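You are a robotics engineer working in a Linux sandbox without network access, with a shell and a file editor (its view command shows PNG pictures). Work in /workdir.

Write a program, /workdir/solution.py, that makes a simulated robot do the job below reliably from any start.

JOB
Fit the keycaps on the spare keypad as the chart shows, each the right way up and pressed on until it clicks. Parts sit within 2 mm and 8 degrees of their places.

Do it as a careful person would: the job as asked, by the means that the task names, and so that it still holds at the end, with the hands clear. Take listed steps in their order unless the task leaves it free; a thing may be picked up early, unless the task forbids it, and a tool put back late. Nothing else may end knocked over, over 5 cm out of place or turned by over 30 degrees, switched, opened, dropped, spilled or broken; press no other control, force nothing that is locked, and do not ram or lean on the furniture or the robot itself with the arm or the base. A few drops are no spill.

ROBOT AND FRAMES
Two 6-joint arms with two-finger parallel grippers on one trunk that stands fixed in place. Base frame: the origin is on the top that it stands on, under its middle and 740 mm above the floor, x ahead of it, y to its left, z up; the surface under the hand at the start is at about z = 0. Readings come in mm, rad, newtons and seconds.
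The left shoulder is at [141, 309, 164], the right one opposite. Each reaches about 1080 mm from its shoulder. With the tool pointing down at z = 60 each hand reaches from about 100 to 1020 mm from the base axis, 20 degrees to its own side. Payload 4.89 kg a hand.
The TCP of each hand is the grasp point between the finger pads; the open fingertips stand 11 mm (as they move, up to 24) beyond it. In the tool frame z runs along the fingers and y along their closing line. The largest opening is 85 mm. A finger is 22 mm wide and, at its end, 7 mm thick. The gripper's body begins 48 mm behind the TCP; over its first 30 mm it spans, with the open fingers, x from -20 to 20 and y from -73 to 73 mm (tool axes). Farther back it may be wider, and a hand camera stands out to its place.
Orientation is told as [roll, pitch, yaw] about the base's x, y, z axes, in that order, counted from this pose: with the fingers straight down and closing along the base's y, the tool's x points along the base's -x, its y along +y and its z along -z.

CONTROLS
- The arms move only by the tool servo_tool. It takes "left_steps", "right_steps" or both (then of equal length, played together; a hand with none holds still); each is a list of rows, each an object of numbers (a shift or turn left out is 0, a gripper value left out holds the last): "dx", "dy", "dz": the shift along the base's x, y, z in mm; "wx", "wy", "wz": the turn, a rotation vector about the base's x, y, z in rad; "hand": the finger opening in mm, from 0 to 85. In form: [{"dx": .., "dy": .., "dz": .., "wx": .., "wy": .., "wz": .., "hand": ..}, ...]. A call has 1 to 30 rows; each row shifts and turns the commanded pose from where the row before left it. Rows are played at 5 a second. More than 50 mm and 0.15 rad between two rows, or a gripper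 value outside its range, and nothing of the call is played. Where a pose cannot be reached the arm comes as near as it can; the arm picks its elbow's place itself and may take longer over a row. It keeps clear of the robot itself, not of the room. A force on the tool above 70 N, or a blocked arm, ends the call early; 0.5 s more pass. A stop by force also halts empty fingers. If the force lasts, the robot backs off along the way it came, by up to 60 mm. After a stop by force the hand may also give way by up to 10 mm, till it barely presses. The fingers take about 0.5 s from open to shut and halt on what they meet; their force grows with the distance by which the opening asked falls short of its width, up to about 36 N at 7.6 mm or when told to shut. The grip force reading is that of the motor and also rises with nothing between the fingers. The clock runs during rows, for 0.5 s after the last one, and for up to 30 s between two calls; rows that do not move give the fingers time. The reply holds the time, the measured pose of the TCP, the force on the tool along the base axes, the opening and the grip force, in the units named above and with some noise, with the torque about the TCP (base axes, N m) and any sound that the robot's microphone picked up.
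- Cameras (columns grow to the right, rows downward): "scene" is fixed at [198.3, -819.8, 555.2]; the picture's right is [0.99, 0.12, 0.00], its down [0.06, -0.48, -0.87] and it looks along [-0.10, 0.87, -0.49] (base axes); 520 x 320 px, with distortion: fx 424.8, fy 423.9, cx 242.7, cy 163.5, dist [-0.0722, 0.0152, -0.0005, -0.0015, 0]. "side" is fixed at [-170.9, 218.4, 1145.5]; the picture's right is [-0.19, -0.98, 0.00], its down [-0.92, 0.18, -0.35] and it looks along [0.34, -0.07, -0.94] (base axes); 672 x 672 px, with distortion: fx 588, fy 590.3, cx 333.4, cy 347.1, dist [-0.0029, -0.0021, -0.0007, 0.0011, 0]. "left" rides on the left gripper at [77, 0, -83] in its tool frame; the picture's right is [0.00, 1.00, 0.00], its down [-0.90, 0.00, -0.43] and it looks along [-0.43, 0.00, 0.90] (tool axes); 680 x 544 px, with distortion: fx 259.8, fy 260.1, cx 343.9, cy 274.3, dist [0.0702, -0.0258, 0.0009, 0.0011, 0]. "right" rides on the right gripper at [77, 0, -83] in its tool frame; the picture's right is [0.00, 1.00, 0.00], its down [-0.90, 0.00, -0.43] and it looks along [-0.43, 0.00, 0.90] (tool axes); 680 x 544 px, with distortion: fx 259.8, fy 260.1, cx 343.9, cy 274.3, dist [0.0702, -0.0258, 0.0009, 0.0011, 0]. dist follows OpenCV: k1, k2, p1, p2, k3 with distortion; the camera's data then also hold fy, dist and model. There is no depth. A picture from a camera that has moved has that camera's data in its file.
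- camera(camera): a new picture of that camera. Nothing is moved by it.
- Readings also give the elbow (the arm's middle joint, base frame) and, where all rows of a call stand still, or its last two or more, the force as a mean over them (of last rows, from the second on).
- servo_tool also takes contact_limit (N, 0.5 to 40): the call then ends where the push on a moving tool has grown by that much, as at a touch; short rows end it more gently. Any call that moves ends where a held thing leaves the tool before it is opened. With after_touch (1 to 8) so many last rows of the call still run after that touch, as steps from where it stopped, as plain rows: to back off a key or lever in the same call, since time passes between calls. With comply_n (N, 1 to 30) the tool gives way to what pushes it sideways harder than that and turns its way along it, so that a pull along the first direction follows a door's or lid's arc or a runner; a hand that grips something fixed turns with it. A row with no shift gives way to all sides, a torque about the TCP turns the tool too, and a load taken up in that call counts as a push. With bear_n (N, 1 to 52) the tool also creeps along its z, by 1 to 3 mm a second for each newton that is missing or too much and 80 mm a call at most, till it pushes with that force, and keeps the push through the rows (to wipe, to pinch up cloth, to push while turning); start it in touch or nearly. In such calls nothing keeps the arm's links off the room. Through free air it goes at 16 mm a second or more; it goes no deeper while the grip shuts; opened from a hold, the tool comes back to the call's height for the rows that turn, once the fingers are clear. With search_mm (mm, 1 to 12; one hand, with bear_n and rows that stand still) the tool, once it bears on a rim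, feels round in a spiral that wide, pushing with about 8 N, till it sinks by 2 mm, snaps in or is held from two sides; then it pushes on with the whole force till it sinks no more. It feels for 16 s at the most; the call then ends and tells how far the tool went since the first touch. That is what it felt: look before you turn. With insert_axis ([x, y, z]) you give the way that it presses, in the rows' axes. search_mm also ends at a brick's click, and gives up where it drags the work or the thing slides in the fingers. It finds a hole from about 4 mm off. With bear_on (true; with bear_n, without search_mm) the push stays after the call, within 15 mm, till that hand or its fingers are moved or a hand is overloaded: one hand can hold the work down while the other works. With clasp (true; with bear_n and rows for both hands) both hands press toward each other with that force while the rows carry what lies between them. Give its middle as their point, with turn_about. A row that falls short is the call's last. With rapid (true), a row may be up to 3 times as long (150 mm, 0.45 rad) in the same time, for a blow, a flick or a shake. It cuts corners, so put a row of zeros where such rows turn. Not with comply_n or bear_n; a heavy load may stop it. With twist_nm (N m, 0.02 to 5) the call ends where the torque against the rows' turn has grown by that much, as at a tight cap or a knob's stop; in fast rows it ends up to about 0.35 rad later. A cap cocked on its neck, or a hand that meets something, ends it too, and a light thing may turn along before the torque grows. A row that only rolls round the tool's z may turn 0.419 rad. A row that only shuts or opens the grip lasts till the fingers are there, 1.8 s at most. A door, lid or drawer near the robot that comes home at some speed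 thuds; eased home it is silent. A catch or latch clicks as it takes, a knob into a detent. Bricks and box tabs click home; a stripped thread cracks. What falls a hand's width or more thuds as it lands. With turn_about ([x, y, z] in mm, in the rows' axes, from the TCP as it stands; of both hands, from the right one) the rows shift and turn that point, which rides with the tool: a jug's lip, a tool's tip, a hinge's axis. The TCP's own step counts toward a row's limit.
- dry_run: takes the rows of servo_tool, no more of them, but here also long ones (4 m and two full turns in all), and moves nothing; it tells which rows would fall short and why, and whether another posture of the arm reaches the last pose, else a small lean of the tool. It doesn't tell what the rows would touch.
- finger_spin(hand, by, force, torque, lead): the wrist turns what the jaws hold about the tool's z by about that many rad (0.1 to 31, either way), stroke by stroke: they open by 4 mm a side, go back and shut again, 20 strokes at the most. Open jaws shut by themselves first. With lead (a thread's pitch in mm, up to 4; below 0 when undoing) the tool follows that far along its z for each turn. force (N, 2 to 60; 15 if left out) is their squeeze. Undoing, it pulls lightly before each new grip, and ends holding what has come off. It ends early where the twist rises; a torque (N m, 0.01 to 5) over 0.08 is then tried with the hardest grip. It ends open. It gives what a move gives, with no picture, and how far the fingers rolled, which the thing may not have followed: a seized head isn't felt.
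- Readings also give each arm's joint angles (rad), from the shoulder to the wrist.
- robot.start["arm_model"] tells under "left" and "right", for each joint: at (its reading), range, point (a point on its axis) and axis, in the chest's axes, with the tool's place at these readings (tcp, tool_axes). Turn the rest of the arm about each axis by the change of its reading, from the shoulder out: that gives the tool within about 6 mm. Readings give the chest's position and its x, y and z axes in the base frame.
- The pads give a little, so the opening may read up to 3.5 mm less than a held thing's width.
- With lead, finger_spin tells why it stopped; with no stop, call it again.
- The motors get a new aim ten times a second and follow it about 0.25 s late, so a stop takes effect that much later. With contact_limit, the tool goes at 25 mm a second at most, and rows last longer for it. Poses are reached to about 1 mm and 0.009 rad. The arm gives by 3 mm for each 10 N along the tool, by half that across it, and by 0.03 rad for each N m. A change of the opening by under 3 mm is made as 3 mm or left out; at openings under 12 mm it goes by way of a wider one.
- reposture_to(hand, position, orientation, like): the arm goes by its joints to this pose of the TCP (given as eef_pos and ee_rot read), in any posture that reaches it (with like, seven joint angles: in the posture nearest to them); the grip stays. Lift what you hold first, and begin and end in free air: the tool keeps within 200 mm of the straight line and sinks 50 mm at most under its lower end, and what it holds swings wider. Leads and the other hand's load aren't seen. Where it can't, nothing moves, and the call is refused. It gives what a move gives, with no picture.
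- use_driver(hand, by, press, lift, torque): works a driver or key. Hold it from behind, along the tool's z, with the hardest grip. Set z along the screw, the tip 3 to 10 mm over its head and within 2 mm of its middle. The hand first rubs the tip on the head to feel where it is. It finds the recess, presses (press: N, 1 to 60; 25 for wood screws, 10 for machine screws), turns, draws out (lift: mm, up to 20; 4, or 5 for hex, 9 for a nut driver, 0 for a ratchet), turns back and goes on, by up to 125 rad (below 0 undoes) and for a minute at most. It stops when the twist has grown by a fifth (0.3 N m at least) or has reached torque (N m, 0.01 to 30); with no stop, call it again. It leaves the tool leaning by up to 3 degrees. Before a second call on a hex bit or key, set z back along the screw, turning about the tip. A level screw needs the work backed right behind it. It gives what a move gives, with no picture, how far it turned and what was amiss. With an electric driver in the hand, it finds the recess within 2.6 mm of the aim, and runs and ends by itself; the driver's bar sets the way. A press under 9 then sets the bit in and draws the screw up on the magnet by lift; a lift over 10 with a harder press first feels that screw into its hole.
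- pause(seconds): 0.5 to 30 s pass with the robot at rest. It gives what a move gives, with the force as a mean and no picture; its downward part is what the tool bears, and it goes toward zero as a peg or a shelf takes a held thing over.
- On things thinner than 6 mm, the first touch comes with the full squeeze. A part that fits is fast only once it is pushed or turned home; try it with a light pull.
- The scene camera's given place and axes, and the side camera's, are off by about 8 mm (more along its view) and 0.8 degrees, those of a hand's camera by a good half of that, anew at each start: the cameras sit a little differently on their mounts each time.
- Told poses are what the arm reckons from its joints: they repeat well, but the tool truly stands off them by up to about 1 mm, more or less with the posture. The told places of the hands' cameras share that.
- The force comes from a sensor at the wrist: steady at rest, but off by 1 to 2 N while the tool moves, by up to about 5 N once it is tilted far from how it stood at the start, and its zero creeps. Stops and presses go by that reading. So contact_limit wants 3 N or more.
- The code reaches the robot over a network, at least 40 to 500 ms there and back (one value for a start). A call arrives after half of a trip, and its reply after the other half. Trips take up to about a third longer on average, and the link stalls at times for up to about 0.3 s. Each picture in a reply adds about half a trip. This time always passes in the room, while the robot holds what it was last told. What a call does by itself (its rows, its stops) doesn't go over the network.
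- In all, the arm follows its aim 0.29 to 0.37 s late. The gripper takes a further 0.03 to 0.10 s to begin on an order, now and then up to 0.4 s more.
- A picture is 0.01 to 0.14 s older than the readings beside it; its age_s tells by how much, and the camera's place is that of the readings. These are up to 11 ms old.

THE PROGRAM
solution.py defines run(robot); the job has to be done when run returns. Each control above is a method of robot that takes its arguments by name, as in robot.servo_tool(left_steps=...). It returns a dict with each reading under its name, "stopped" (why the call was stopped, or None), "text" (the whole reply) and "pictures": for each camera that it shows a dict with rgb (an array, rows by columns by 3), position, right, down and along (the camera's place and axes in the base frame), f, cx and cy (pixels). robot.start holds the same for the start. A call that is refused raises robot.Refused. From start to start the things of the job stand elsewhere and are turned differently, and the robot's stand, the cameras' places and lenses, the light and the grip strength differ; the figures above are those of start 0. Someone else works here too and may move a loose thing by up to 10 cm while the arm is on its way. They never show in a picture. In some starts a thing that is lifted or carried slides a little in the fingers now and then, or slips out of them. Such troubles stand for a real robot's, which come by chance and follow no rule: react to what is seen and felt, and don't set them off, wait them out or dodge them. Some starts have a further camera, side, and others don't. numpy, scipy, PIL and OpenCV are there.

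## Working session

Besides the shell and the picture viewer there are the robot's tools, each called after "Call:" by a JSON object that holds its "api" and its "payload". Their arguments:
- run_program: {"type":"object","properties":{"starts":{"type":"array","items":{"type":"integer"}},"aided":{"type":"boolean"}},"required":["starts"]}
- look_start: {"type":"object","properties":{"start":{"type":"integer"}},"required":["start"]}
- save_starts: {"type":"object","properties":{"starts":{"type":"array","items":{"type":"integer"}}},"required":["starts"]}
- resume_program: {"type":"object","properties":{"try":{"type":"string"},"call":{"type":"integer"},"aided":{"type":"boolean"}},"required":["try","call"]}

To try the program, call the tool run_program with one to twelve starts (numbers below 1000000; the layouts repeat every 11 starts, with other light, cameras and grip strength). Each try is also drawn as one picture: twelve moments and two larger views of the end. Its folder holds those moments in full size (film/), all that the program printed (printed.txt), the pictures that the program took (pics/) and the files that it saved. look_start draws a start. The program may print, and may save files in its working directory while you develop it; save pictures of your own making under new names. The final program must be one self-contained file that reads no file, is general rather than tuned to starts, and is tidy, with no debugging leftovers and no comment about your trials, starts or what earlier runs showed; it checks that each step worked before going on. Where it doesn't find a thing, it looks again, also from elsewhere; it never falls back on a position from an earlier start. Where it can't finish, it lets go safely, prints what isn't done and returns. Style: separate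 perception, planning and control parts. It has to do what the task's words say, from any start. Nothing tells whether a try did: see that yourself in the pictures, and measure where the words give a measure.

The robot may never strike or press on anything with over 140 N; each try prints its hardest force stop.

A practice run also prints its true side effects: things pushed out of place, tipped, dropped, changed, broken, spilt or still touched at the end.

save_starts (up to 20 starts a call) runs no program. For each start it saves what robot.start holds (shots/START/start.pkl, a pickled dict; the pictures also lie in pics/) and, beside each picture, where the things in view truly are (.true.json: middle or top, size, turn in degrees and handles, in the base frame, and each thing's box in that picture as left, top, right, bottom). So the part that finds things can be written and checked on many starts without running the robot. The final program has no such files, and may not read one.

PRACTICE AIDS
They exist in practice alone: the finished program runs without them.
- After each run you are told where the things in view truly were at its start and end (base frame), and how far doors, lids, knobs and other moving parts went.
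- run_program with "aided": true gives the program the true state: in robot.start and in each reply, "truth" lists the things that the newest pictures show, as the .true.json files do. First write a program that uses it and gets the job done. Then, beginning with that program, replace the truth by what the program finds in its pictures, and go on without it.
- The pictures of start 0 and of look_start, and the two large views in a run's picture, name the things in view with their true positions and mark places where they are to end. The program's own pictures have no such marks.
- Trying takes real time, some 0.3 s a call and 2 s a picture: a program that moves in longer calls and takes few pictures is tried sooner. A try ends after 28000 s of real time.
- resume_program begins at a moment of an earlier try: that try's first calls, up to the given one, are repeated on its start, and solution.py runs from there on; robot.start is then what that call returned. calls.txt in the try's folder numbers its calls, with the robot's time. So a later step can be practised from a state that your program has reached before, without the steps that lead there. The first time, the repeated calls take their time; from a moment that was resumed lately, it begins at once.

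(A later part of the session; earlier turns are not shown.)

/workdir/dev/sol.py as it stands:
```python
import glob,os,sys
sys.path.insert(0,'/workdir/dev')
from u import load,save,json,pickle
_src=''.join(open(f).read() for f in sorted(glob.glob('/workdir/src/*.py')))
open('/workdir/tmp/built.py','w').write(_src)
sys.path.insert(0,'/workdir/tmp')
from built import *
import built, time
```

```bash
cd /workdir && sed -n 85,140p src/b6_scene.py; sed -n 1,190p src/c_plan.py
```

```text
        ], 0)

    def chart_distance(self, points):
        """Distance from the chart with its stand; until it is found, from wherever it might be."""
        if self.chart is None:
            return box_distance(points, (240, -450, 0), (700, 350, 270))
        board = apply(inverse(self.chart), points)
        return np.max([board[..., 2], np.abs(board[..., 0]) - CHART_WIDTH / 2,
                       points[..., 2] - CHART_FOOT - CHART_LENGTH * np.sin(CHART_LEAN)], 0)

    def keypad_distance(self, points, each_key=False):
        """Distance from the keypad, with its keys taken as one block or each by itself."""
        if self.keypad is None:
            return points[..., 2] - FITTED_TOP
        local = apply(inverse(self.keypad), points)
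        keys = self._key_boxes() if each_key else [KEY_SPACE]
        return np.min([box_distance(local, low, high) for low, high in (*KEYPAD_BOXES, *keys)], 0)

    def _key_boxes(self):
        stem = np.array([STEM_WIDTH, STEM_WIDTH, 0]) / 2
        caps = [(apply(inverse(self.keypad), self.seat(name)[:3, 3]), cap_size(name) / 2) for name in self.fitted]
        return [(top * [1, 1, 0] - stem, top + stem) for top in STEMS] + [(at - half, at + half) for at, half in caps]

    def leaves_room_for(self, size, frames):
        """Which boxes of that size would not lie inside something else that is known."""
        core = placed(CORNERS * (size - 8), frames)
        gaps = [core[..., 2] - 2, self.keypad_distance(core, each_key=True), self.mast_distance(core), self.chart_distance(core)]
        gaps += [cap.gap(core) for cap in self.loose if cap.score > SURE]
        return np.min(gaps, (0, 2)) > -1

    def in_sight(self, eye, points):
        """Which points are not hidden from the eye by the robot's fixed parts, the keypad or the chart."""
        way = eye + np.linspace(0.05, 0.95, 19)[:, None, None] * (points - eye)
        gaps = [self.mast_distance(way), self.bases_distance(way, 220), self.keypad_distance(way), self.chart_distance(way)]
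        return np.min(gaps, (0, 1)) > 1

    def clearance(self, points, spare):
        """Distance of low points from all that stands on the table but the spare cap, and from the table's edge."""
        return np.min([self.keypad_distance(points), self.mast_distance(points), self.bases_distance(points, 100),
                       self.chart_distance(points), self.caps_distance(points, spare), points[..., 0] - TABLE_LOW[0]], 0)

    def caps_distance(self, points, spare=None):
        distance = np.full(points.shape[:-1], 100.0)
        flat = points.reshape(-1, 3)
        for cap in self.loose:
            if cap is not spare and box_distance(cap.middle, flat.min(0), flat.max(0)) < 70:
                distance = np.minimum(distance, cap.gap(points))
        return distance


# =============================================================================
# Planning
# =============================================================================

UPPER_ARM, FOREARM, WRIST_SIDE, WRIST_AHEAD, WRIST_TO_TCP = 425.0, 392.0, 134.0, 100.0, 242.0
JOINT_LOW = np.array([-2.93, -1.6, 0.2, -1.1, -2.9, -3.0])
JOINT_HIGH = np.array([2.93, 1.9, 2.82, 4.7, 2.9, 3.0])
GRIP_DEPTH = 5.5  # of the fingertips below a cap's top: they do not fit between the keys
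APPROACH = 40.0  # from where a cap is looked at to where it is gripped
HOVER = 22.0  # of a carried cap over its fitted height
STEEPEST_LEAN = np.radians(57)  # of the tool when it sets a cap down
GROUND_CLEARANCE = 12.0  # of the gripper's body
FACES = np.vstack([np.eye(3), -np.eye(3)])

# Ways to grip, in rows: face under one pad; skew, pitch and roll of the tool in degrees; offset along the pads;
# depth of the fingertips below the cap's highest point; opening beyond the cap's width.
PLAIN_GRIPS = grid(range(6), [0], [0], [0], [0, -6, 6], [GRIP_DEPTH], [12, 5])
TURNING_GRIPS = grid(range(6), [0], [-37, -45, 45, 53], [0], [0, -2.5, 2.5, -5, 5], [11], [12, 5])
LEANING_GRIPS = grid(range(6), [0], [0, -15, 15, -22, 22, -30, 30, -45, 45], [0, -12, 12], [0, -6, 6, -11, 11], [11], [12, 5])
SHALLOW_GRIPS = grid(range(6), [0], [0, -20, 20], [0], [0, -4, 4, -8, 8], [3.5, 5.5, 8, 11], [8, 4])
ODD_GRIPS = RANDOM.uniform((0, -35, -45, -30, -12, 3, 4), (6, 35, 45, 30, 12, 13, 6), (4000, 7))
# Ways to rest a fingertip on a cap, in rows: over which point of it, from -1 to 1 along each axis; the tool's angles.
TOUCHES = RANDOM.uniform(-1, 1, (6000, 6)) * (1, 1, 1, 0.7, 1.0, np.pi)
DRAG = 40.0  # how far a cap is drawn out of a tight spot
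TURN_COST = 150  # awkwardness of each quarter turn that a cap still needs after it is set down


def solve_arm(hand, poses):
    """Joint angles for tool poses, and the links as capsules (start, end, radius).

    The yaw of a pose is not wrapped: it also tells how far the wrist is wound.
    A pose out of reach gets angles outside the joints' ranges.
    """
    mirror = MIRROR[hand]
    axes = tool_axes(poses)
    tool_x, tool_z = axes[:, :, 0] * mirror, axes[:, :, 2] * mirror
    wrist = poses[:, :3] * mirror - WRIST_TO_TCP * tool_z - ARM_BASE
    radius = np.maximum(np.hypot(wrist[:, 0], wrist[:, 1]), WRIST_SIDE)
    pan = wrap(np.arctan2(wrist[:, 1], wrist[:, 0]) - np.arcsin(WRIST_SIDE / radius))
    ahead = np.stack([np.cos(pan), np.sin(pan), 0 * pan], 1)
    side = np.cross(UP, ahead)
    lean = np.arctan2(-(tool_z * ahead).sum(1), -tool_z[:, 2])
    link = ahead * np.cos(lean)[:, None] - UP * np.sin(lean)[:, None]
    knee = wrist - WRIST_AHEAD * link
    out, high = (knee * ahead).sum(1), knee[:, 2]
    bend = np.arccos(np.clip((out**2 + high**2 - UPPER_ARM**2 - FOREARM**2) / (2 * UPPER_ARM * FOREARM), -1, 1))
    lift = np.arctan2(out, high) - np.arctan2(FOREARM * np.sin(bend), UPPER_ARM + FOREARM * np.cos(bend))
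    wound = pan - mirror[1] * poses[:, 5]
    spin = wound + wrap(np.arctan2((np.cross(tool_x, link) * tool_z).sum(1), -(link * tool_x).sum(1)) - wound)
    joints = np.stack([pan, lift, bend, lift + bend - lean, np.arccos((tool_z * side).sum(1)), spin], 1)
    elbow = UPPER_ARM * (ahead * np.sin(lift)[:, None] + UP * np.cos(lift)[:, None])
    links = {
        "column": (0 * side - 100 * UP, 0 * side + 20 * UP, 60),
        "shoulder": (38 * side, 158 * side, 60),
        "upper arm": (138 * side, 138 * side + 0.94 * elbow, 50),
        "elbow": (elbow + 27 * side, elbow + 147 * side, 55),
        "forearm": (elbow + 7 * side, knee - 127 * side, 40),
        "wrist 1": (knee - 147 * side, knee - 7 * side, 40),
        "wrist 2": (knee - 10 * link, wrist + 10 * link, 40),
        "wrist 3": (wrist - 23 * tool_z, wrist + 67 * tool_z, 41),
    }
    return joints, {name: ((a + ARM_BASE) * mirror, (b + ARM_BASE) * mirror, r) for name, (a, b, r) in links.items()}


def unwound(hand, poses):
    """The same poses with their yaw counted so that the wrist is wound least."""
    spin = solve_arm(hand, poses)[0][:, 5]
    return np.column_stack([poses[:, :5], poses[:, 5] + MIRROR[hand][1] * (spin - wrap(spin))])


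def travel(start, goals):
    """A measure of the way between poses that counts height and turns too."""
    return np.linalg.norm((goals - start) * [1, 1, 2, 150, 150, 60], axis=-1)


def swung_out(hand, pan):
    """Pose high over the table with the arm turned on its base by pan."""
    c, s, mirror = np.cos(pan), np.sin(pan), MIRROR[hand]
    place = ARM_BASE + [400 * c - WRIST_SIDE * s, 400 * s + WRIST_SIDE * c, 236]
    return make_pose(*(place * mirror), yaw=mirror[1] * pan)


def tip_reach(opening):
    """How far the fingertips, which swing on links, stand beyond the TCP."""
    return TIP_REACH - 57.2 + np.sqrt(57.5**2 - (opening / 2 - 5.7) ** 2)


def finger_points(opening):
    """Points on the outline of both fingers, in the tool's frame."""
    outline = np.vstack([grid(np.linspace(-11, 11, 9), [0, 1]), grid([-11, 11], [0.25, 0.5, 0.75])])
    return np.array([(x, sign * (opening / 2 + y * (12.3 if back else 7.5)), tip_reach(opening) - back)
                     for back in (0, 5, 13, 24, 37) for x, y in outline for sign in (-1, 1)])


def gripper_spheres(opening):
    """Middles and radii of spheres that cover the gripper behind its fingers, with its camera."""
    half = opening / 2
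    spheres = [(0, 0, -115, 41), (0, 0, -145, 41), (82, 0, -94, 20), (55, 0, -110, 9)]
    for sign in (-1, 1):
        spheres += [(-45, 8 * sign, z, 18) for z in (-88, -105)]
        spheres += [(0, sign * y, z, 11) for y, z in np.linspace((half + 22, -24), (56 + half / 6, -64), 4)]
        spheres += [(x, sign * y, z, 10) for x in (-10, 10) for y, z in np.linspace((half + 6, -18), (14, -62), 4)]
        spheres += [(0, sign * 46, -72, 11), (0, sign * 24, -80, 21)]
    spheres = np.array(spheres, float)
    return spheres[:, :3], spheres[:, 3]


def cap_points(name, spacing):
    half = cap_size(name) / 2
    return grid(*(np.linspace(-h, h, 1 + int(np.ceil(2 * h / spacing))) for h in half))


def sweep(start, end):
    """Closely spaced poses from one pose to another."""
    change = end - start
    count = max(np.linalg.norm(change[:3]) / 7, np.linalg.norm(change[3:]) / 0.06)
    return np.linspace(start, end, int(count) + 2)


def look_poses(point, yaws, pitches, distances, spots):
    """Poses whose camera has the point at one of the spots (right, down, per unit of depth) and distances."""
    rows = grid(yaws, pitches, distances, range(len(spots)))
    poses = np.column_stack([np.zeros((len(rows), 4)), rows[:, 1], rows[:, 0]])
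    rays = np.column_stack([spots, np.ones(len(spots))])[rows[:, 3].astype(int)]
    in_tool = apply(CAMERA_IN_TOOL, rays * rows[:, 2:3] / np.linalg.norm(rays, axis=1, keepdims=True))
    poses[:, :3] = point - np.einsum("nij,nj->ni", tool_axes(poses), in_tool)
    return poses


def turns_after_landing(name, held, margin):
    """Quarter turns that a cap lacks to stand upright, once set on the table with each of its FACES up.

    There is a row for each frame of the cap in the tool's; a landing that the hand has no room for counts as infinite.
    """
    heights = np.abs(FACES) @ cap_size(name) / 2
    ups = held[:, :3, :3] @ FACES.T
    middles, radii = gripper_spheres(32)
    points = np.vstack([middles, grid([-11, 11], [-20, 20], [TIP_REACH])])
    clear = (points - held[:, None, :3, 3]) @ ups + heights > np.r_[radii + GROUND_CLEARANCE, np.zeros(4)][:, None] + margin
    turns = np.where(heights > CAP_WIDTH, 3, 1 - FACES[:, 2])
    return np.where(clear.all(1) & (-ups[:, 2] > np.cos(STEEPEST_LEAN)), turns, np.inf)


def squeezed(held):
    """Frames of a cap in the tool's, once the pads have centred it and turned its nearest faces flat against them."""
    across = np.abs(held[:, 1, :3]).argmax(1)[:, None] == np.arange(3)
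    left, _, right = np.linalg.svd(held[:, :3, :3] * (across[:, None] == np.array([[False], [True], [False]])))
    result = held.copy()
    result[:, :3, :3], result[:, 1, 3] = left @ right, 0
    return result


def grip_frames(cap, grips):
    """Tool frames for rows of ways to grip a cap, and the cap's width and area between the pads."""
    face, skew, pitch, roll, offset, depth, spare = grips.T
    size, normal = cap_size(cap.name), FACES[face.astype(int)] @ cap.frame[:3, :3].T
    heading = np.arctan2(-normal[:, 0], normal[:, 1]) + np.radians(skew)
    upright = Rotation.from_euler("ZX", np.column_stack([heading, np.arcsin(np.clip(normal[:, 2], -1, 1))]))
    along, _, above = upright.as_matrix().transpose(2, 0, 1)
    _, breadth, height = (np.abs(upright.inv().as_matrix() @ cap.frame[:3, :3]) @ size).T
    axes = (upright * Rotation.from_euler("YX", np.radians(np.column_stack([pitch, roll])))).as_matrix() @ TOOL_DOWN
    tips = cap.middle + offset[:, None] * along + (height / 2 - depth)[:, None] * above
    dip = 11 * np.abs(axes[:, 2, 0]) + (breadth + spare + 15) / 2 * np.abs(axes[:, 2, 1])
    tips[:, 2] = np.maximum(tips[:, 2], dip + 2.5)
    x, y, z = ((apply(cap.frame, cap_points(cap.name, 2)) - tips[:, None]) @ axes).transpose(2, 0, 1)
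    between = (np.abs(x) < 11.5) & (z < 0)
    low, high = (y * between).min(1), (y * between).max(1)
    width = np.maximum(high - low, 10)
    frames = np.tile(np.eye(4), (len(grips), 1, 1))
    frames[:, :3, :3] = axes
    frames[:, :3, 3] = tips + (low + high)[:, None] / 2 * axes[:, :, 1] - tip_reach(width)[:, None] * axes[:, :, 2]
    return frames, width, between.mean(1) * size.prod() / width


@dataclass
class Load:
    """A cap in the fingers and its frame in the tool's."""
    name: str
    frame: np.ndarray

    def poses(self, frames):
        """Tool poses that bring the cap to the frames."""
        return tool_poses(frames @ inverse(self.frame))


@dataclass
class Grasp:
    """A way to take a cap. A direct one holds it so that it can be fitted; the awkwardness of a plain one is 0."""
    pose: np.ndarray
```

```bash
cd /workdir && cat src/d_control.py; cat dev/wrap.py
```

```text
# =============================================================================
# Control
# =============================================================================

ROW_KEYS = ("dx", "dy", "dz", "wx", "wy", "wz")
ROWS_PER_CALL = 30
GATE_PAN, PARKED_PAN = -0.5, -2.8  # angles of the arm's base: at the edge of the work area, and turned away
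STIFFNESS = 2.7  # N for each mm that the tool is asked to go deeper


class Blocked(Exception):
    """The arm met something where it expected free air."""


class Dropped(Exception):
    """The carried cap left the fingers."""


def eased(start, end, step):
    """Poses of a straight move that eases in and out, at most step mm apart, and a rest at its end."""
    change = end - start
    count = int(np.ceil(max(np.linalg.norm(change[:3]), 310 * np.abs(change[3:]).sum(), 1e-6) / step))
    return start + np.r_[0, np.arange(count) + 0.5, count, count][:, None] / count * change


def rows_along(poses):
    axes = tool_axes(poses)
    turns = Rotation.from_matrix(axes[1:] @ axes[:-1].transpose(0, 2, 1)).as_rotvec()
    return [dict(zip(ROW_KEYS, map(float, row))) for row in np.hstack([np.diff(poses[:, :3], axis=0), turns])]


class Arm:
    """Drives one arm with its gripper and its camera."""

    def __init__(self, robot, hand, scene):
        self.robot, self.hand = robot, hand
        other = "left" if hand == "right" else "right"
        self.planner = Planner(scene, hand, swung_out(other, PARKED_PAN))
        self.reply = robot.start
        self.mount = np.eye(4)
        self.opening = 85.0
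        self.load = None
        self.keypad = None
        self.clicks = 0

    def reading(self, name):
        return self.reply[f"{self.hand}_{name}"]

    @property
    def pose(self):
        pose = np.append(self.reading("eef_pos"), self.reading("ee_rot"))
        joints = self.reading("joint angles")
        wound = MIRROR[self.hand][1] * (joints[0] - joints[-1])
        pose[5] = wound + wrap(pose[5] - wound)
        return pose

    def look(self):
        return View(self.robot.camera(camera=self.hand)["pictures"][self.hand], self.mount)

    def play(self, rows, **options):
        """Plays rows; False if a force stopped them."""
        self.reply = self.robot.servo_tool(**{f"{self.hand}_steps": rows}, **options)
        self.clicks += sum(word in str(self.reply.get("heard")) for word in ("snap", "click"))
        if self.load is not None and (self.reading("width") < CAP_HEIGHT - 5 or "left the tool" in str(self.reply["stopped"])):
            raise Dropped(f"{self.load.name} slipped out of the fingers")
        return not self.reply["stopped"]

    def grip(self, opening):
        """Asks for an opening and returns the one that the fingers came to."""
        self.play([{"hand": float(opening)}])
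        self.opening = max(self.reading("width"), 0.0)
        return self.opening

    def release(self, spare):
        self.load = None
        self.grip(self.opening + spare)

    def allows(self, poses):
        """Asks the robot whether it would go through the poses, and tells the planner where it would not."""
        reply = self.robot.dry_run(**{f"{self.hand}_steps": rows_along(poses)})
        short = re.search(r"fall short: rows? (\d+)", reply["text"])
        if short:
            self.planner.avoid(poses[int(short[1])])
        return not short

    def can_reach(self, goal):
        return self.allows(np.linspace(self.pose, goal, 5))

    def follow(self, poses):
        """Moves through free air; False if the robot would not go all the way."""
        for first in range(0, len(poses) - 1, ROWS_PER_CALL):
            part = poses[first:first + ROWS_PER_CALL + 1]
            if not self.allows(part):
                return False
            if not self.play(rows_along(part)):
                raise Blocked(self.reply["stopped"])
        return True

    def line(self, goal, step=42.0):
        return self.follow(eased(self.pose, goal, step))

    def feel(self, goal, step, force):
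        """Moves straight and slowly until it is there (True) or touches something (False)."""
        count = int(min(np.ceil(np.linalg.norm((goal - self.pose)[:3]) / step), ROWS_PER_CALL - 1))
        return self.play(rows_along(np.linspace(self.pose, goal, max(count, 1) + 1)) + [{}], contact_limit=force)

    def push(self, force):
        """Presses down on what the tool touches with about that force."""
        deeper = (force - self.reading("contact_force")[2]) / STIFFNESS
        self.play([{"dz": -float(deeper) / 4}] * 4 + [{}])

    def settle(self, goal):
        """Takes out what is left of the error after a move."""
        for _ in range(3):
            error = goal - self.pose
            if np.abs(error[:3]).max() < 0.25 and np.abs(error[3:]).max() < 0.008:
                return
            self.play(rows_along(eased(self.pose, goal, 10)))

    def go(self, goal):
        """Moves to a pose around whatever is in the way; False if there is no way."""
        for caution in (0, 12, 30):
            route = self.planner.route(self.pose, goal, self.opening, self.load, caution)
            if route is None:
                break
            if all(self.line(via, self._step_to(via)) for via in route):
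                return True
        self.planner.avoid(goal)
        return False

    def rise(self):
        """Lifts the hand away from the work, if there is room for it."""
        goal = raised(self.pose, 50)
        return self.planner.room(goal, self.opening, self.load)[0] > 0 and self.go(goal)

    def go_near(self, poses):
        """Moves to the nearest of the poses that can be reached with room to spare."""
        poses = unwound(self.hand, poses)
        room = self.planner.room(poses, self.opening, self.load)
        cost = travel(self.pose, poses) + 10 * np.maximum(15 - room, 0)
        return any(self.go(poses[i]) for i in np.argsort(np.where(room > 3, cost, np.inf))[:min(4, (room > 3).sum())])

    def _step_to(self, goal):
        room = self.planner.room(sweep(self.pose, goal), self.opening, self.load)
        return 42.0 if room.min() > 10 and self.load is None else 25.0

    def swing(self, start, end):
        """Turns the whole arm on its base, high over the table."""
        pans = np.append(np.linspace(start, end, int(abs(end - start) / 0.09) + 2), end)
        poses = np.array([swung_out(self.hand, pan) for pan in pans])
        return self.line(poses[0]) and self.follow(poses)


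# ======== practice only: tracing and deliberate drops ========
import pickle as _pickle, time as _time, traceback as _tb
_ST = {"job": None, "n": 0}
def trace(*words):
    np.set_printoptions(precision=1, suppress=True, linewidth=200)
    job = _ST["job"]
    with open("trace.txt", "a") as file:
        print("%4d %s" % (_ST["n"], job.arm.hand[0] if job else ""), *words, file=file)
def _cap(c):
    return "None" if c is None else "%s(%.2f) %s tilt %d" % (c.name, c.score, c.middle, np.degrees(np.arccos(np.clip(c.frame[2, 2], -1, 1))))
def _wrap(cls, name, after):
    inner = getattr(cls, name)
    def outer(self, *a, **k):
        try:
            r = inner(self, *a, **k)
        except (Dropped, Blocked, Failure) as e:
            if not getattr(e, "told", 0):
                e.told = 1
                trace("!!", type(e).__name__, "in", name, e, self.arm.pose)
            raise
        after(self, r, *a, **k)
        return r
    setattr(cls, name, outer)
_wrap(Job, "take", lambda s, r, c, g: trace("take" if r else "TAKE FAILED", _cap(c), "rpy", np.degrees(g.pose[3:]), "direct" if g.direct else "INDIRECT", round(g.awkwardness), "w", round(s.arm.opening, 1), round(g.width, 1), "" if r else s.last_stop))
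_wrap(Job, "set_down", lambda s, r: trace("SET DOWN", _cap(s.scene.loose[-1]), "rpy", np.degrees(s.arm.pose[3:])))
def _exam(s, r, g, reach):
    trace("EXAMINE", g.name, g.middle, reach, "->", _cap(r))
    _pickle.dump((s.scene, s.arm.hand, s.arm.mount, s.arm.pose), open("scene_%04d.pkl" % _ST["n"], "wb")) if 0 else None
    _pickle.dump(dict(keypad=s.scene.keypad, chart=s.scene.chart, cells=s.scene.cells, fitted=s.scene.fitted, loose=[(c.name, c.frame, c.score) for c in s.scene.loose],
                      failed=s.scene.failed_grasps, hand=s.arm.hand, mount=s.arm.mount, pose=s.arm.pose, guess=(g.name, g.middle, reach)), open("scene_%04d.pkl" % _ST["n"], "wb"))
_wrap(Job, "examine", _exam)
_wrap(Job, "search_table", lambda s, r, n: trace("SEARCHED table", n, s.scene.last_places[n], [_cap(c) for c in s.scene.loose if c.name == n]))
_wrap(Job, "survey", lambda s, r: trace("survey unseen", sorted(s.scene.unseen)))
_wrap(Job, "look_closely", lambda s, r, c: r is not None and r.score > SURE and r.name == c.name or trace("LOOK", _cap(c), "->", _cap(r)))
_wrap(Job, "move_over", lambda s, r, g: r is not None or trace("NO WAY over", _cap(g)))
_wrap(Job, "check_hold", lambda s, r: trace("hold" if r else "SLID", _ST.get("match")))
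_wrap(Job, "insert", lambda s, r: r or trace("NOT INSERTED"))
_wrap(Job, "press", lambda s, r, n: trace("press" if n in s.scene.fitted else "PRESS FAILED", n, _ST.pop("push", None)))
_wrap(Job, "inspect", lambda s, r: trace("inspect" if r else "INSPECT FAILED", sorted(s.scene.missing), "worst", min(_ST.get("sits", [0]))))
_wrap(Job, "change_arms", lambda s, r: trace("change arms; missing", sorted(s.scene.missing), "unseen", sorted(s.scene.unseen)))
_wrap(Job, "calibrate", lambda s, r, f: trace("cal", s.arm.keypad[:2, 3], np.degrees(yaw_of(s.arm.keypad)).round(1)))
_wrap(Job, "fit", lambda s, r: None)
_wrap(Job, "handle", lambda s, r, c: None)
_avoid = Planner.avoid
def _avoid2(self, pose):
    _avoid(self, pose); trace("REFUSED", pose[:3], np.degrees(pose[3:]))
Planner.avoid = _avoid2
_match = match_cap
def match_cap(view, expected, reach):
    seen = _match(view, expected, reach)
    _ST["match"] = (round(float(seen.score), 2), round(float(seen.distance(expected)), 1))
    if reach == 2: _ST.setdefault("sits", []).append(_ST["match"])
    return seen
_push = Arm.push
def _push2(self, force):
    z = self.pose[2] - FITTED_TOP - TIP_REACH
    _push(self, force)
    _ST.setdefault("push", []).append((round(float(z), 1), float(self.reading("contact_force")[2]), self.reply.get("heard")))
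Arm.push = _push2
_play = Arm.play
def _play2(self, rows, **o):
    try:
        return _play(self, rows, **o)
    finally:
        if self.reply.get("stopped"): _ST["job"].last_stop = (self.reply["stopped"][:60], self.pose[:3].round(1).tolist())
Arm.play = _play2
class _Count:
    def __init__(self, robot): self._r = robot
    def __getattr__(self, k):
        v = getattr(self._r, k)
        if k in ("servo_tool", "camera", "dry_run", "pause"):
            def f(*a, **kw):
                _ST["n"] += 1
                return v(*a, **kw)
            return f
        return v
_init = Job.__init__
def _init2(self, robot):
    _init(self, robot); _ST["job"] = self; self.last_stop = None
    self.rng = np.random.default_rng(int(robot.start["pictures"]["left"]["rgb"].astype(int).sum()))
    self.to_drop = dict(zip(self.rng.permutation(NAMES), DROPS))
Job.__init__ = _init2
_fit = Job.fit
def _fit2(self):
    arm, scene, rng = self.arm, self.scene, self.rng
    action = self.to_drop.pop(arm.load.name, None)
    if action is None: return _fit(self)
    name = arm.load.name
    if action in "BMS":
        pts = np.c_[rng.uniform(-20, 330, 200000), rng.uniform(-400, 400, 200000), np.full(200000, 7)]
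        kd, ch, ms, bs = scene.keypad_distance(pts), scene.chart_distance(pts), scene.mast_distance(pts), scene.bases_distance(pts, 100)
        ok = {"B": (bs > 14) & (bs < 24), "M": (ms > 12) & (ms < 19) & (kd > 12) & (kd < 27), "S": (kd > 5) & (ch > 5) & (kd + ch < 32)}[action]
        pts = pts[ok & (scene.caps_distance(pts) > 18)]
        if len(pts) == 0: return _fit(self)
        pts = pts[rng.integers(len(pts), size=2500)]
        pts[:, 2] = rng.uniform(12, 45, len(pts))
        fr = np.tile(np.eye(4), (len(pts), 1, 1)); fr[:, :3, 3] = pts
        fr[:, :3, :3] = Rotation.from_euler("ZYX", rng.uniform((-np.pi, -.9, -.9), (np.pi, .9, .9), (len(pts), 3))).as_matrix()
        ps = unwound(arm.hand, arm.load.poses(fr))
        room = np.min([arm.planner.room(backed(ps, w), arm.opening + 8, arm.load) for w in (0, 20, 40)], 0)
        for i in np.argsort(np.where(room > 0, pts[:, 2], 999))[:min(8, (room > 0).sum())]:
            if arm.go(backed(ps[i], 40)) and arm.can_reach(ps[i]):
                arm.feel(ps[i], 4, 5)
                load = arm.load; arm.release(6); arm.line(backed(ps[i], 40), 15); arm.load = load
                trace("DELIBERATE DROP", action, name, pts[i])
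                e = Dropped("deliberate"); e.told = 1
                raise e
        return _fit(self)
    for _ in range(80):
        if action == "K":
            p = scene.keypad[:2, 3] + rng.uniform(-58, 58, 2)
            goal = make_pose(*p, 80, arm.pose[5] + rng.uniform(-.7, .7) if rng.random() < .5 else np.round(arm.pose[5] / np.pi * 2) * np.pi / 2)
        elif action == "P":
            goal = arm.pose + rng.uniform(0.1, 1) * (self.over_seat(HOVER) - arm.pose); p = goal[:2]
        else:
            p = arm.pose[:2] + rng.normal(size=2) * 70
            if scene.keypad_distance(np.r_[p, 7][None])[0] < 10: continue
            goal = make_pose(*p, rng.uniform(80, 110), arm.pose[5], rng.choice([.6, .8]), rng.choice([0, 0, .3]))
        if arm.planner.room(goal, 40, arm.load)[0] > 3 and arm.go(goal): break
    load, arm.load = arm.load, None
    v = rng.normal(size=2) * rng.choice([0, 7])
    if arm.planner.room(goal + np.r_[3 * v, 0, 0, 0, 0], 40)[0] < 3: v *= 0
    arm.play([{"dx": v[0], "dy": v[1]}, {"dx": v[0], "dy": v[1], "hand": arm.opening + 14}, {"dx": v[0], "dy": v[1]}, {}])
    arm.grip(0); arm.load = load
    trace("DELIBERATE DROP", action, name, arm.pose[:3])
    e = Dropped("deliberate"); e.told = 1
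    raise e
Job.fit = _fit2
_run = run
def run(robot):
    _run(_Count(robot))
    trace("end", _ST["job"].arm.reply["clock"], "missing", sorted(_ST["job"].scene.missing))
_jrun = Job.run
def _jrun2(self):
    try: _jrun(self)
    except Exception:
        trace("!! RUN", _tb.format_exc()); raise
Job.run = _jrun2
_wrap(Job, "drag", lambda s, r, c: trace("DRAG", _cap(c), "rpy", np.degrees(s.arm.pose[3:]), s.last_stop, _ST.pop("push", None)))
```

```bash
cd /workdir && cat src/e_job.py
```

```text
# =============================================================================
# The job
# =============================================================================

CALIBRATION_VIEWS = (  # quarter turns, pitch, distance and spot in the picture
    (0, 0.0, 190, (0.0, -0.3)), (1, 0.0, 130, (0.25, -0.2)), (1, -0.3, 150, (-0.3, -0.5)),
    (2, 0.0, 190, (-0.5, -0.2)), (3, 0.0, 130, (-0.2, -0.4)), (3, 0.35, 170, (0.4, -0.2)),
)
NEARBY, WHOLE_KEYPAD = (15, 15, 6), (85, 85, 12)  # reaches of a search along x, y and z
FEELING_OFFSETS = np.vstack([[0, 0], 1.5 * np.eye(2), -1.5 * np.eye(2), 1.8 * SQUARE])
PRESS_FORCES = (26, 40, 52, 60)
SHIFTS, TRIES_PER_SHIFT, BUMPS = 6, 7, 3


class Failure(Exception):
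    """The job cannot go on."""


class Job:
    """The arms work in shifts: one fits caps while the other stands turned away from the table."""

    def __init__(self, robot):
        self.scene = Scene()
        self.arm, self.idle = (Arm(robot, hand, self.scene) for hand in ("right", "left"))
        self.bumps = 0

    def run(self):
        self.make_room()
        chart_view = self.study_chart()
        key_field = self.find_keypad()
        self.calibrate(key_field)
        chart_view.remount(self.arm.mount)
        self.scene.chart, _ = find_chart(chart_view)
        self.survey()
        for shift in range(SHIFTS):
            self.change_arms()
            if self.arm.keypad is None:
                self.calibrate(key_field)
            self.work(choosy=shift == 0)
            if not self.scene.missing and self.inspect():
                return

    def leave(self):
        """Lowers whatever is still held until it rests, lets go, and takes the hand away."""
        arm = self.arm
        if arm.load is not None:
            with contextlib.suppress(Dropped):
                arm.feel(raised(arm.pose, -arm.pose[2]), 4, 5)
            arm.release(6)
        arm.rise()

    # ---- Setting up ----

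    def make_room(self):
        for arm in (self.arm, self.idle):
            arm.line(raised(arm.pose, swung_out(arm.hand, 0)[2] - arm.pose[2]))
            arm.grip(32)
        if not self.idle.swing(min(GATE_PAN, self.idle.reading("joint angles")[0]), PARKED_PAN):
            raise Failure(f"the {self.idle.hand} arm cannot be turned away")

    def change_arms(self):
        if not (self.arm.go(swung_out(self.arm.hand, GATE_PAN)) and self.arm.swing(GATE_PAN, PARKED_PAN)):
            raise Failure(f"the {self.arm.hand} arm cannot be turned away")
        self.arm, self.idle = self.idle, self.arm
        if not self.arm.swing(PARKED_PAN, GATE_PAN):
            raise Failure(f"the {self.arm.hand} arm cannot be brought in")
        if self.arm.keypad is not None:
            self.scene.keypad = self.arm.keypad

    def study_chart(self):
        """Finds and reads the chart; returns the view that showed it."""
        for x, y in ((230, -30), (180, -180), (180, 140), (150, 0)):
            if self.arm.go(make_pose(x, y, 350, pitch=-0.7)):
                view = self.arm.look()
                board, score = find_chart(view)
                cells, worst = read_chart(view, board)
                if score > 0.8 and worst > 0.7:
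                    self.scene.chart, self.scene.cells = board, cells
                    return view
        raise Failure("the chart cannot be read")

    def find_keypad(self):
        """Rough frame of the key field, but for quarter turns."""
        for y in (0, 200, -200):
            if self.arm.go_near(look_poses([180, y, 30], [-0.5, 0, 0.5, np.pi], [0], [300], [(0, -0.3)])):
                field, score = find_key_field(self.arm.look(), level_frame(180, y, 0, 0), 160, np.pi / 4)
                if score > 0.9:
                    return level_frame(*field[:2, 3], 0, yaw_of(field))
        raise Failure("the keypad was not found")

    def calibrate(self, key_field):
        """Finds the keypad and the camera's true mount together, from several looks at the bare stems."""
        arm, views = self.arm, []
        for farther in (1.0, 1.25, 1.1):
            for quarter, pitch, distance, spot in CALIBRATION_VIEWS:
                yaws = quarter * np.pi / 2 + np.array([-0.4, 0, 0.4])
                if arm.go_near(look_poses(key_field[:3, 3] + STEM_TOP * UP, yaws, [pitch], [distance * farther], [spot])):
                    views.append(arm.look())
            measured = calibrate(views, key_field)
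            if measured is not None:
                keypad, arm.mount = measured
                for view in views:
                    view.remount(arm.mount)
                arm.keypad = self.scene.keypad = face_the_reader(views, keypad)
                return
        raise Failure("the keypad cannot be measured")

    # ---- Finding caps ----

    def look_around(self, place, spread, looks):
        """Yields views of the table from above, first of that around a place, and notes the standing caps in them."""
        arm, points = self.arm, table_grid(25)
        points = points[self.scene.in_sight(np.array([150, 0, 600.0]), points)]
        interest = 1 / (1 + (np.linalg.norm(points[:, :2] - place[:2], axis=1) / spread) ** 4)
        for _ in range(looks):
            if any(arm.go(pose) for pose in arm.planner.lookouts(points, interest, arm.pose)[:4]):
                view = arm.look()
                self.scene.note(find_caps(view, self.scene))
                shown = in_free_field(view.frame, points) & legible(view.frame, points, 1.2)
                interest[shown & self.scene.in_sight(view.frame[:3, 3], points)] *= 0.05
                yield view

    def survey(self):
        """Looks over the table until every missing cap is known."""
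        for _ in self.look_around(self.scene.keypad[:3, 3], 350, 6):
            if not self.scene.unseen:
                return

    def seek(self, names):
        for name in sorted(names & set(self.scene.last_places)):
            place = self.scene.last_places[name]
            searches = [self.search_table, self.search_keypad]
            if name in self.scene.upset and self.scene.keypad_distance(place * [1, 1, 0]) < 10:
                searches.reverse()
            for search in searches:
                if name in self.scene.unseen:
                    search(name)
        if names & self.scene.unseen - set(self.scene.last_places):
            self.survey()

    def search_table(self, name):
        """Looks for a cap that has left its place, and examines whatever has its outline."""
        checked = []
        for spread, looks in ((90, 3), (300, 6)):
            for view in self.look_around(self.scene.last_places[name], spread, looks):
                if name not in self.scene.unseen:
                    return
                for middle in boxes_on_table(view, self.scene, name)[:2]:
                    if all(np.linalg.norm(middle - other) > 12 for other in checked):
                        checked.append(middle)
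                        if self.examine(Cap(name, frame(middle)), NEARBY):
                            return

    def search_keypad(self, name):
        self.examine(Cap(name, self.scene.keypad @ frame([-8, -6, STEM_TOP + 2])), WHOLE_KEYPAD)

    def examine(self, guess, reach):
        """Looks from several sides to learn how a cap lies; None if it is not found within reach of the guess."""
        arm, views = self.arm, []
        for looks in (4, 2):
            for _ in range(looks):
                eyes = [view.frame[:3, 3] for view in views]
                if any(arm.go(pose) for pose in arm.planner.viewpoints(guess.middle, reach[0], eyes, arm.pose)[:4]):
                    views.append(arm.look())
            self.scene.forget(guess)
            if len(views) < 2:
                return None
            cap = locate_cap(views, self.scene, guess.name, guess.middle, reach)
            if cap is not None:
                self.scene.put(cap)
                (self.scene.upset.discard if cap.stands else self.scene.upset.add)(cap.name)
                return cap
        return None

    def look_closely(self, cap):
        """The cap that stands where this one was; None if there is none, or no good view of it."""
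        arm = self.arm
        if not shows_well(arm.pose, cap, self.scene):
            spots = [(0, -0.05), (-0.5, -0.3), (0.5, -0.3)]
            poses = look_poses(cap.top, np.arange(12) * np.pi / 6, [-0.3, 0, 0.3, 0.6], [140, 190], spots)
            if not arm.go_near(poses[[shows_well(pose, cap, self.scene) for pose in poses]]):
                return None
        caps = find_caps(arm.look(), self.scene)
        self.scene.forget(cap)
        self.scene.note(caps)
        return next((seen for seen in self.scene.loose if seen.distance(cap) < 16 and seen.stands), None)

    # ---- Moving caps ----

    def work(self, choosy):
        """Fits the caps that this arm can take; a choosy arm leaves those that suit the other one better."""
        tries, hidden = collections.Counter(), set()
        while self.scene.missing:
            try:
                if self.arm.load is not None:
                    self.set_down()
                self.seek(self.scene.unseen - hidden)
                hidden = self.scene.unseen
                cap = self.next_cap(choosy, tries)
                if cap is None:
                    return
                tries[cap.name] += 1
                self.handle(cap)
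            except Dropped:
                self.scene.lose(self.arm.load.name, self.arm.pose[:3])
                self.arm.load = None
                self.arm.rise()
                self.arm.grip(32)
            except Blocked:
                self.bumps += 1
                if self.bumps == BUMPS:
                    raise
                self.arm.rise()

    def next_cap(self, choosy, tries):
        """A cap that lies on the keypad, or else the one that is easiest to take, or else one that is cornered."""
        scene = self.scene
        waiting = [cap for cap in scene.loose if tries[cap.name] < TRIES_PER_SHIFT
                   and (cap.on_keypad or scene.seat_is_free(cap.name))]
        waiting.sort(key=lambda cap: (not cap.on_keypad, tries[cap.name], np.linalg.norm(cap.middle - scene.keypad[:3, 3])))
        least, easiest = np.inf, None
        for cap in waiting:
            own = 0 if scene.on_its_stem(cap) else self.arm.planner.awkwardness(cap)
            if own < (np.inf if cap.on_keypad else 10):
                return cap
            if own < least and not (choosy and own > self.idle.planner.awkwardness(cap)):
                least, easiest = own, cap
        return easiest or next((cap for cap in waiting if tries[cap.name] < 2 and self.is_cornered(cap)), None)

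    def handle(self, cap):
        """Brings a cap one step on: home on its stem, into the fingers to be set down in a better way, or out of a corner."""
        if cap.name in self.scene.upset:
            cap = self.examine(cap, NEARBY)
        if cap is None:
            return
        if self.scene.on_its_stem(cap):
            self.press_loose(cap)
            return
        cap, grasp = self.approach(cap) if cap.stands else (cap, self.move_over(cap))
        if grasp is not None:
            if self.take(cap, grasp) and grasp.direct and cap.score > SURE:
                self.fit()
        elif cap is not None and not cap.on_keypad and self.is_cornered(cap):
            self.drag(cap)

    def is_cornered(self, cap):
        return not any(arm.planner.grasps(cap) for arm in (self.arm, self.idle))

    def drag(self, cap):
        """Rests the shut fingers lightly on a cap and draws it into the open."""
        arm = self.arm
        arm.grip(0)
        for touch, move in arm.planner.drags(cap, arm.pose)[:6]:
            if arm.go(backed(touch, APPROACH)) and arm.can_reach(touch + move):
                if arm.feel(backed(touch, 5), 4, 5) and not arm.feel(raised(touch, -2), 1, 4):
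                    arm.push(5)
                    start = arm.pose
                    arm.feel(start + move, 3, 12)
                    cap.frame[:2, 3] += (arm.pose - start)[:2]
                self.scene.upset.add(cap.name)
                arm.line(backed(arm.pose, APPROACH / 2), 15)
                return

    def move_over(self, cap):
        """Brings the open hand into place for the best grasp that can be reached, and returns it."""
        arm = self.arm
        for _ in range(6):
            grasp = arm.planner.best_grasp(cap, arm.pose)
            if grasp is None:
                break
            if abs(arm.opening - grasp.opening) > 2:
                arm.grip(grasp.opening)
            if arm.go(grasp.over) and arm.can_reach(grasp.pose):
                return grasp
        return None

    def approach(self, cap):
        """Moves over a standing cap, finding it anew from close by; returns it and the grasp, or None for either."""
        grasp = self.arm.planner.best_grasp(cap, self.arm.pose)
        if grasp is not None and shows_well(grasp.over, cap, self.scene):
            self.move_over(cap)
        for _ in range(3):
            cap = self.look_closely(cap)
            seen_from = self.arm.pose
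            grasp = cap and self.move_over(cap)
            if grasp is None or travel(seen_from, grasp.over) < 25 or not shows_well(grasp.over, cap, self.scene):
                break
        return cap, grasp

    def take(self, cap, grasp):
        """Grips and lifts the cap; False if the fingers met something on their way or did not find it between them."""
        arm = self.arm
        if arm.feel(grasp.pose, 4, 6):
            arm.settle(grasp.pose)
            held = squeezed(inverse(tool_frame(arm.pose)) @ cap.frame[None])[0]
            width = arm.grip(0)
            if (CAP_WIDTH if grasp.direct else CAP_HEIGHT) - 3.5 < width < grasp.width + 3.5:
                self.scene.forget(cap)
                arm.load = Load(cap.name, held)
                arm.line(raised(grasp.pose, 50) if grasp.direct or cap.on_keypad else grasp.over, 25)
                return True
            arm.grip(grasp.opening)
        self.scene.failed_grasps.append(grasp.pose)
        self.scene.upset.add(cap.name)
        arm.line(grasp.over, 25)
        return False

    def set_down(self):
        """Puts the carried cap on a free spot, from which it can be taken anew."""
        arm = self.arm
        for rest, cap in itertools.islice(arm.planner.rests(arm.load, arm.pose), 12):
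            if arm.go(backed(rest, APPROACH)) and arm.can_reach(rest):
                if arm.feel(raised(rest, 10), 4, 5):
                    arm.feel(raised(rest, -2.5), 1.5, 4)
                arm.release(10)
                self.scene.put(cap)
                arm.line(backed(rest, APPROACH), 25)
                return
        raise Failure("there is no place to put a cap down")

    # ---- Fitting ----

    def over_seat(self, height):
        """Pose that holds the carried cap at a height over its fitted place."""
        load = self.arm.load
        goal = frame([0, 0, height]) @ self.scene.seat(load.name)
        return unwound(self.arm.hand, load.poses(goal[None]))[0] * [1, 1, 1, 0, 0, 1]

    def fit(self):
        """Puts the carried cap on its stem and presses it home; it stays in the fingers if it does not go on."""
        arm, name = self.arm, self.arm.load.name
        if arm.go(self.over_seat(HOVER)) and self.check_hold() and self.insert():
            arm.release(6)
            arm.line(raised(arm.pose, 14), 15)
            self.press(name)

    def check_hold(self):
        """Looks at the carried cap; False if it has slid in the fingers."""
        load, view, tool = self.arm.load, self.arm.look(), tool_frame(self.arm.pose)
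        seen = match_cap(view, Cap(load.name, tool @ load.frame), 4)
        shift = (inverse(tool) @ seen.frame - load.frame)[:3, 3]
        if seen.score < 0.7 or np.abs(shift).max() > 1.5:
            return False
        load.frame[0, 3] += shift[0] / 2
        return True

    def insert(self):
        """Lowers the carried cap gently, a little to one side or another if need be, until its stem enters it."""
        arm, on_top = self.arm, STEM_TOP + CAP_HEIGHT - FITTED_TOP
        for offset in FEELING_OFFSETS:
            aside = np.r_[offset, 0, 0, 0, 0]
            arm.line(self.over_seat(on_top + 2) + aside, 10)
            arm.settle(self.over_seat(on_top + 2) + aside)
            free = arm.feel(self.over_seat(GRIP_DEPTH + 1) + aside, 1, 4)
            if free or arm.pose[2] < self.over_seat(on_top - 2)[2]:
                return True
        arm.line(self.over_seat(HOVER), 10)
        return False

    def press_loose(self, cap):
        """Presses home a cap that was found sitting on its own stem."""
        poses = np.array([make_pose(*cap.top + (TIP_REACH + 15) * UP, yaw) for yaw in np.arange(8) * np.pi / 4])
        if self.arm.go_near(poses):
            self.scene.forget(cap)
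            self.press(cap.name)

    def press(self, name):
        """Presses on a cap with the shut fingers, harder and harder, until it clicks or feels as low as a fitted one."""
        arm, seat = self.arm, self.scene.seat(name)[:3, 3]
        home = make_pose(*seat[:2], FITTED_TOP + TIP_REACH, arm.pose[5])
        self.scene.lose(name, seat)
        arm.grip(0)
        clicks = arm.clicks
        touched = not arm.feel(raised(home, -2), 1.5, 4)
        height = arm.pose[2] - home[2]
        if touched and height < 4:
            for force in PRESS_FORCES:
                arm.push(force)
                if arm.clicks > clicks:
                    break
            if arm.clicks > clicks or height < 0.7:
                self.scene.fitted.add(name)
                self.scene.upset.discard(name)
        arm.line(raised(home, 40), 15)

    def inspect(self):
        """Looks at the keypad, and takes a cap for lost unless its legend shows in its place."""
        arm, doubtful = self.arm, set(NAMES)
        middle = self.scene.keypad[:3, 3] + FITTED_TOP * UP
        for yaw in (0, np.pi, np.pi / 2, -np.pi / 2):
            poses = look_poses(middle, arm.pose[5] + yaw + np.array([-0.5, 0, 0.5]), [0, 0.2], [150], [(0, -0.35)])
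            if doubtful and arm.go_near(poses):
                view = arm.look()
                doubtful = {name for name in doubtful if not sits_at(view, Cap(name, self.scene.seat(name)))}
        for name in doubtful:
            self.scene.lose(name, self.scene.seat(name)[:3, 3])
        return not doubtful


def run(robot):
    job = Job(robot)
    for part in (job.run, job.leave):
        try:
            part()
        except Exception as trouble:
            print(f"Stopped ({type(trouble).__name__}): {trouble}")
    missing = [name for name in NAMES if name in job.scene.missing]
    print(f"Not fitted: {', '.join(missing)}." if missing else "All keycaps are fitted.")
```

```bash
cd /workdir && ls runs/026_start101 | head -30; grep -n -i "passed\|70 N\|force on" runs/026_start101/calls.txt | cut -c1-260 | head -40; sed -n 470,490p runs/026_start101/calls.txt | cut -c1-300; sed -n 535,548p runs/026_start101/calls.txt | cut -c1-300
```

```text
calls.txt
film
film.png
pics
printed.txt
scene_0277.pkl
scene_0468.pkl
scene_0508.pkl
scene_0529.pkl
scene_0569.pkl
scene_0588.pkl
scene_0872.pkl
scene_0892.pkl
scene_0932.pkl
scene_0962.pkl
scene_1015.pkl
scene_1044.pkl
scene_1085.pkl
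scene_1110.pkl
scene_1149.pkl
scene_1178.pkl
scene_1217.pkl
scene_1242.pkl
scene_1281.pkl
scene_1310.pkl
solution.py
trace.txt
470 730.4 s dry_run
471 736.9 s servo_tool
472 737.0 s dry_run
473 737.1 s camera
474 739.1 s dry_run
475 740.4 s servo_tool
476 740.5 s dry_run
477 743.6 s servo_tool
478 744.9 s servo_tool
479 746.2 s servo_tool
480 747.5 s servo_tool
481 748.5 s servo_tool
482 749.6 s servo_tool
483 749.7 s dry_run
484 751.2 s servo_tool
485 758.7 s dry_run
486 764.2 s servo_tool
487 764.3 s dry_run
488 765.8 s servo_tool
489 765.9 s camera
490 766.3 s dry_run
535 845.6 s dry_run
536 847.1 s servo_tool
537 847.2 s dry_run
538 850.1 s servo_tool
539 851.4 s servo_tool
540 852.7 s servo_tool
541 854.0 s servo_tool
542 855.1 s servo_tool
543 856.7 s servo_tool
544 856.8 s dry_run
545 858.3 s servo_tool
546 865.7 s dry_run
547 871.9 s servo_tool
548 872.0 s dry_run
```

```bash
cd /workdir && cat runs/026_start101/printed.txt | head -50; grep -n "" runs/026_start101/trace.txt | sed -n 1,400p | grep -E "^[0-9]+: *(4[5-9][0-9]|5[0-9][0-9]) " | cut -c1-250; cat dev/ex.py
```

```text
Not fitted: 8, 9.
39: 452 l press 6 [(1.5, 20.7, 'snap')]
40: 468 l EXAMINE 8 [ 240.7 -185.7    7. ] (15, 15, 6) -> 8(1.00) [ 240.8 -185.     7. ] tilt 0
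41: 484 l TAKE FAILED 8(0.99) [ 240.6 -184.9    7. ] tilt 0 rpy [ -22.8    1.  -231.8] INDIRECT 123 w 24.7 20.4 ('stopped in row 1 (left hand): the force on the tool passed i', [230.8, -192.1, 35.9])
42: 508 l EXAMINE 8 [ 240.6 -184.9    7. ] (15, 15, 6) -> None
43: 511 l SEARCHED table 8 [ 240.6 -184.9    7. ] ['8(0.98) [ 247.  -179.5    7. ] tilt 0']
44: 529 l EXAMINE 8 [ 247.  -179.5    7. ] (15, 15, 6) -> 8(1.00) [ 245.7 -180.     7. ] tilt 0
45: 545 l TAKE FAILED 8(0.98) [ 246.  -179.6    7. ] tilt 0 rpy [ -29.4   14.2 -238.9] INDIRECT 189 w 18.7 13.4 ('stopped in row 1 (left hand): the force on the tool passed i', [230.8, -192.1, 35.9])
46: 569 l EXAMINE 8 [ 246.  -179.6    7. ] (15, 15, 6) -> None
47: 572 l SEARCHED table 8 [ 246.  -179.6    7. ] ['8(0.98) [ 250.5 -175.4    7. ] tilt 0']
48: 588 l EXAMINE 9 [ 55.  -22.2   7. ] (15, 15, 6) -> 9(1.00) [ 54.6 -21.9   7. ] tilt 0
49: 588 l LOOK 9(1.00) [ 54.6 -21.9   7. ] tilt 0 -> None
50: 598 r change arms; missing ['00', '2', '3', '5', '8', '9'] unseen []
from sol import *
def pics_of(run):
    calls=[int(l.split()[0]) for l in open(run+'/calls.txt') if l.split()[-1]=='camera']
    files=sorted((f for f in glob.glob(run+'/pics/*.png') if not os.path.basename(f).startswith('000_')), key=lambda f:int(os.path.basename(f).split('_')[0]))
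    assert len(calls)==len(files),(len(calls),len(files))
    return list(zip(calls,files))
def view_of(f,mount):
    p=json.load(open(f[:-4]+'.json')); p['rgb']=cv2.imread(f)[...,::-1].copy(); v=View(p,mount); v.rgb=p['rgb']; return v
def state(run,n,count=4):
    run='/workdir/runs/'+run
    d=pickle.load(open(run+'/scene_%04d.pkl'%n,'rb'))
    sc=Scene(); sc.keypad=d['keypad']; sc.chart=d['chart']; sc.cells=d['cells']; sc.fitted=d['fitted']; sc.loose=[Cap(*c) for c in d['loose']]; sc.failed_grasps=d['failed']
    V=[view_of(f,d['mount']) for c,f in pics_of(run) if c<=n][-count:]
    return sc,V,d
def planner(sc,h): return Planner(sc,h,swung_out('left' if h=='right' else 'right',PARKED_PAN))
def sheet(V,P,path,half=45,scale=3,caps=(),cols=3):
    out=[]
    for v in V:
        u=np.clip(v.project(np.array(P,float)).astype(int),0,[679,543])
        im=cv2.copyMakeBorder(v.rgb,half,half,half,half,0)[u[1]:u[1]+2*half,u[0]:u[0]+2*half]
        im=cv2.resize((255*(im/255.)**0.6).astype(np.uint8),None,fx=scale,fy=scale,interpolation=cv2.INTER_CUBIC)
        for c in caps:
            q=((v.project(apply(c.frame,CORNERS*cap_size(c.name)))-u+half+0.5)*scale).astype(int)
            for a,b in BOX_EDGES: cv2.line(im,tuple(map(int,q[a])),tuple(map(int,q[b])),(0,255,0),1)
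        out.append(im)
    while len(out)%cols: out.append(out[0]*0)
    cv2.imwrite(path,np.vstack([np.hstack(out[i:i+cols]) for i in range(0,len(out),cols)])[...,::-1])
```

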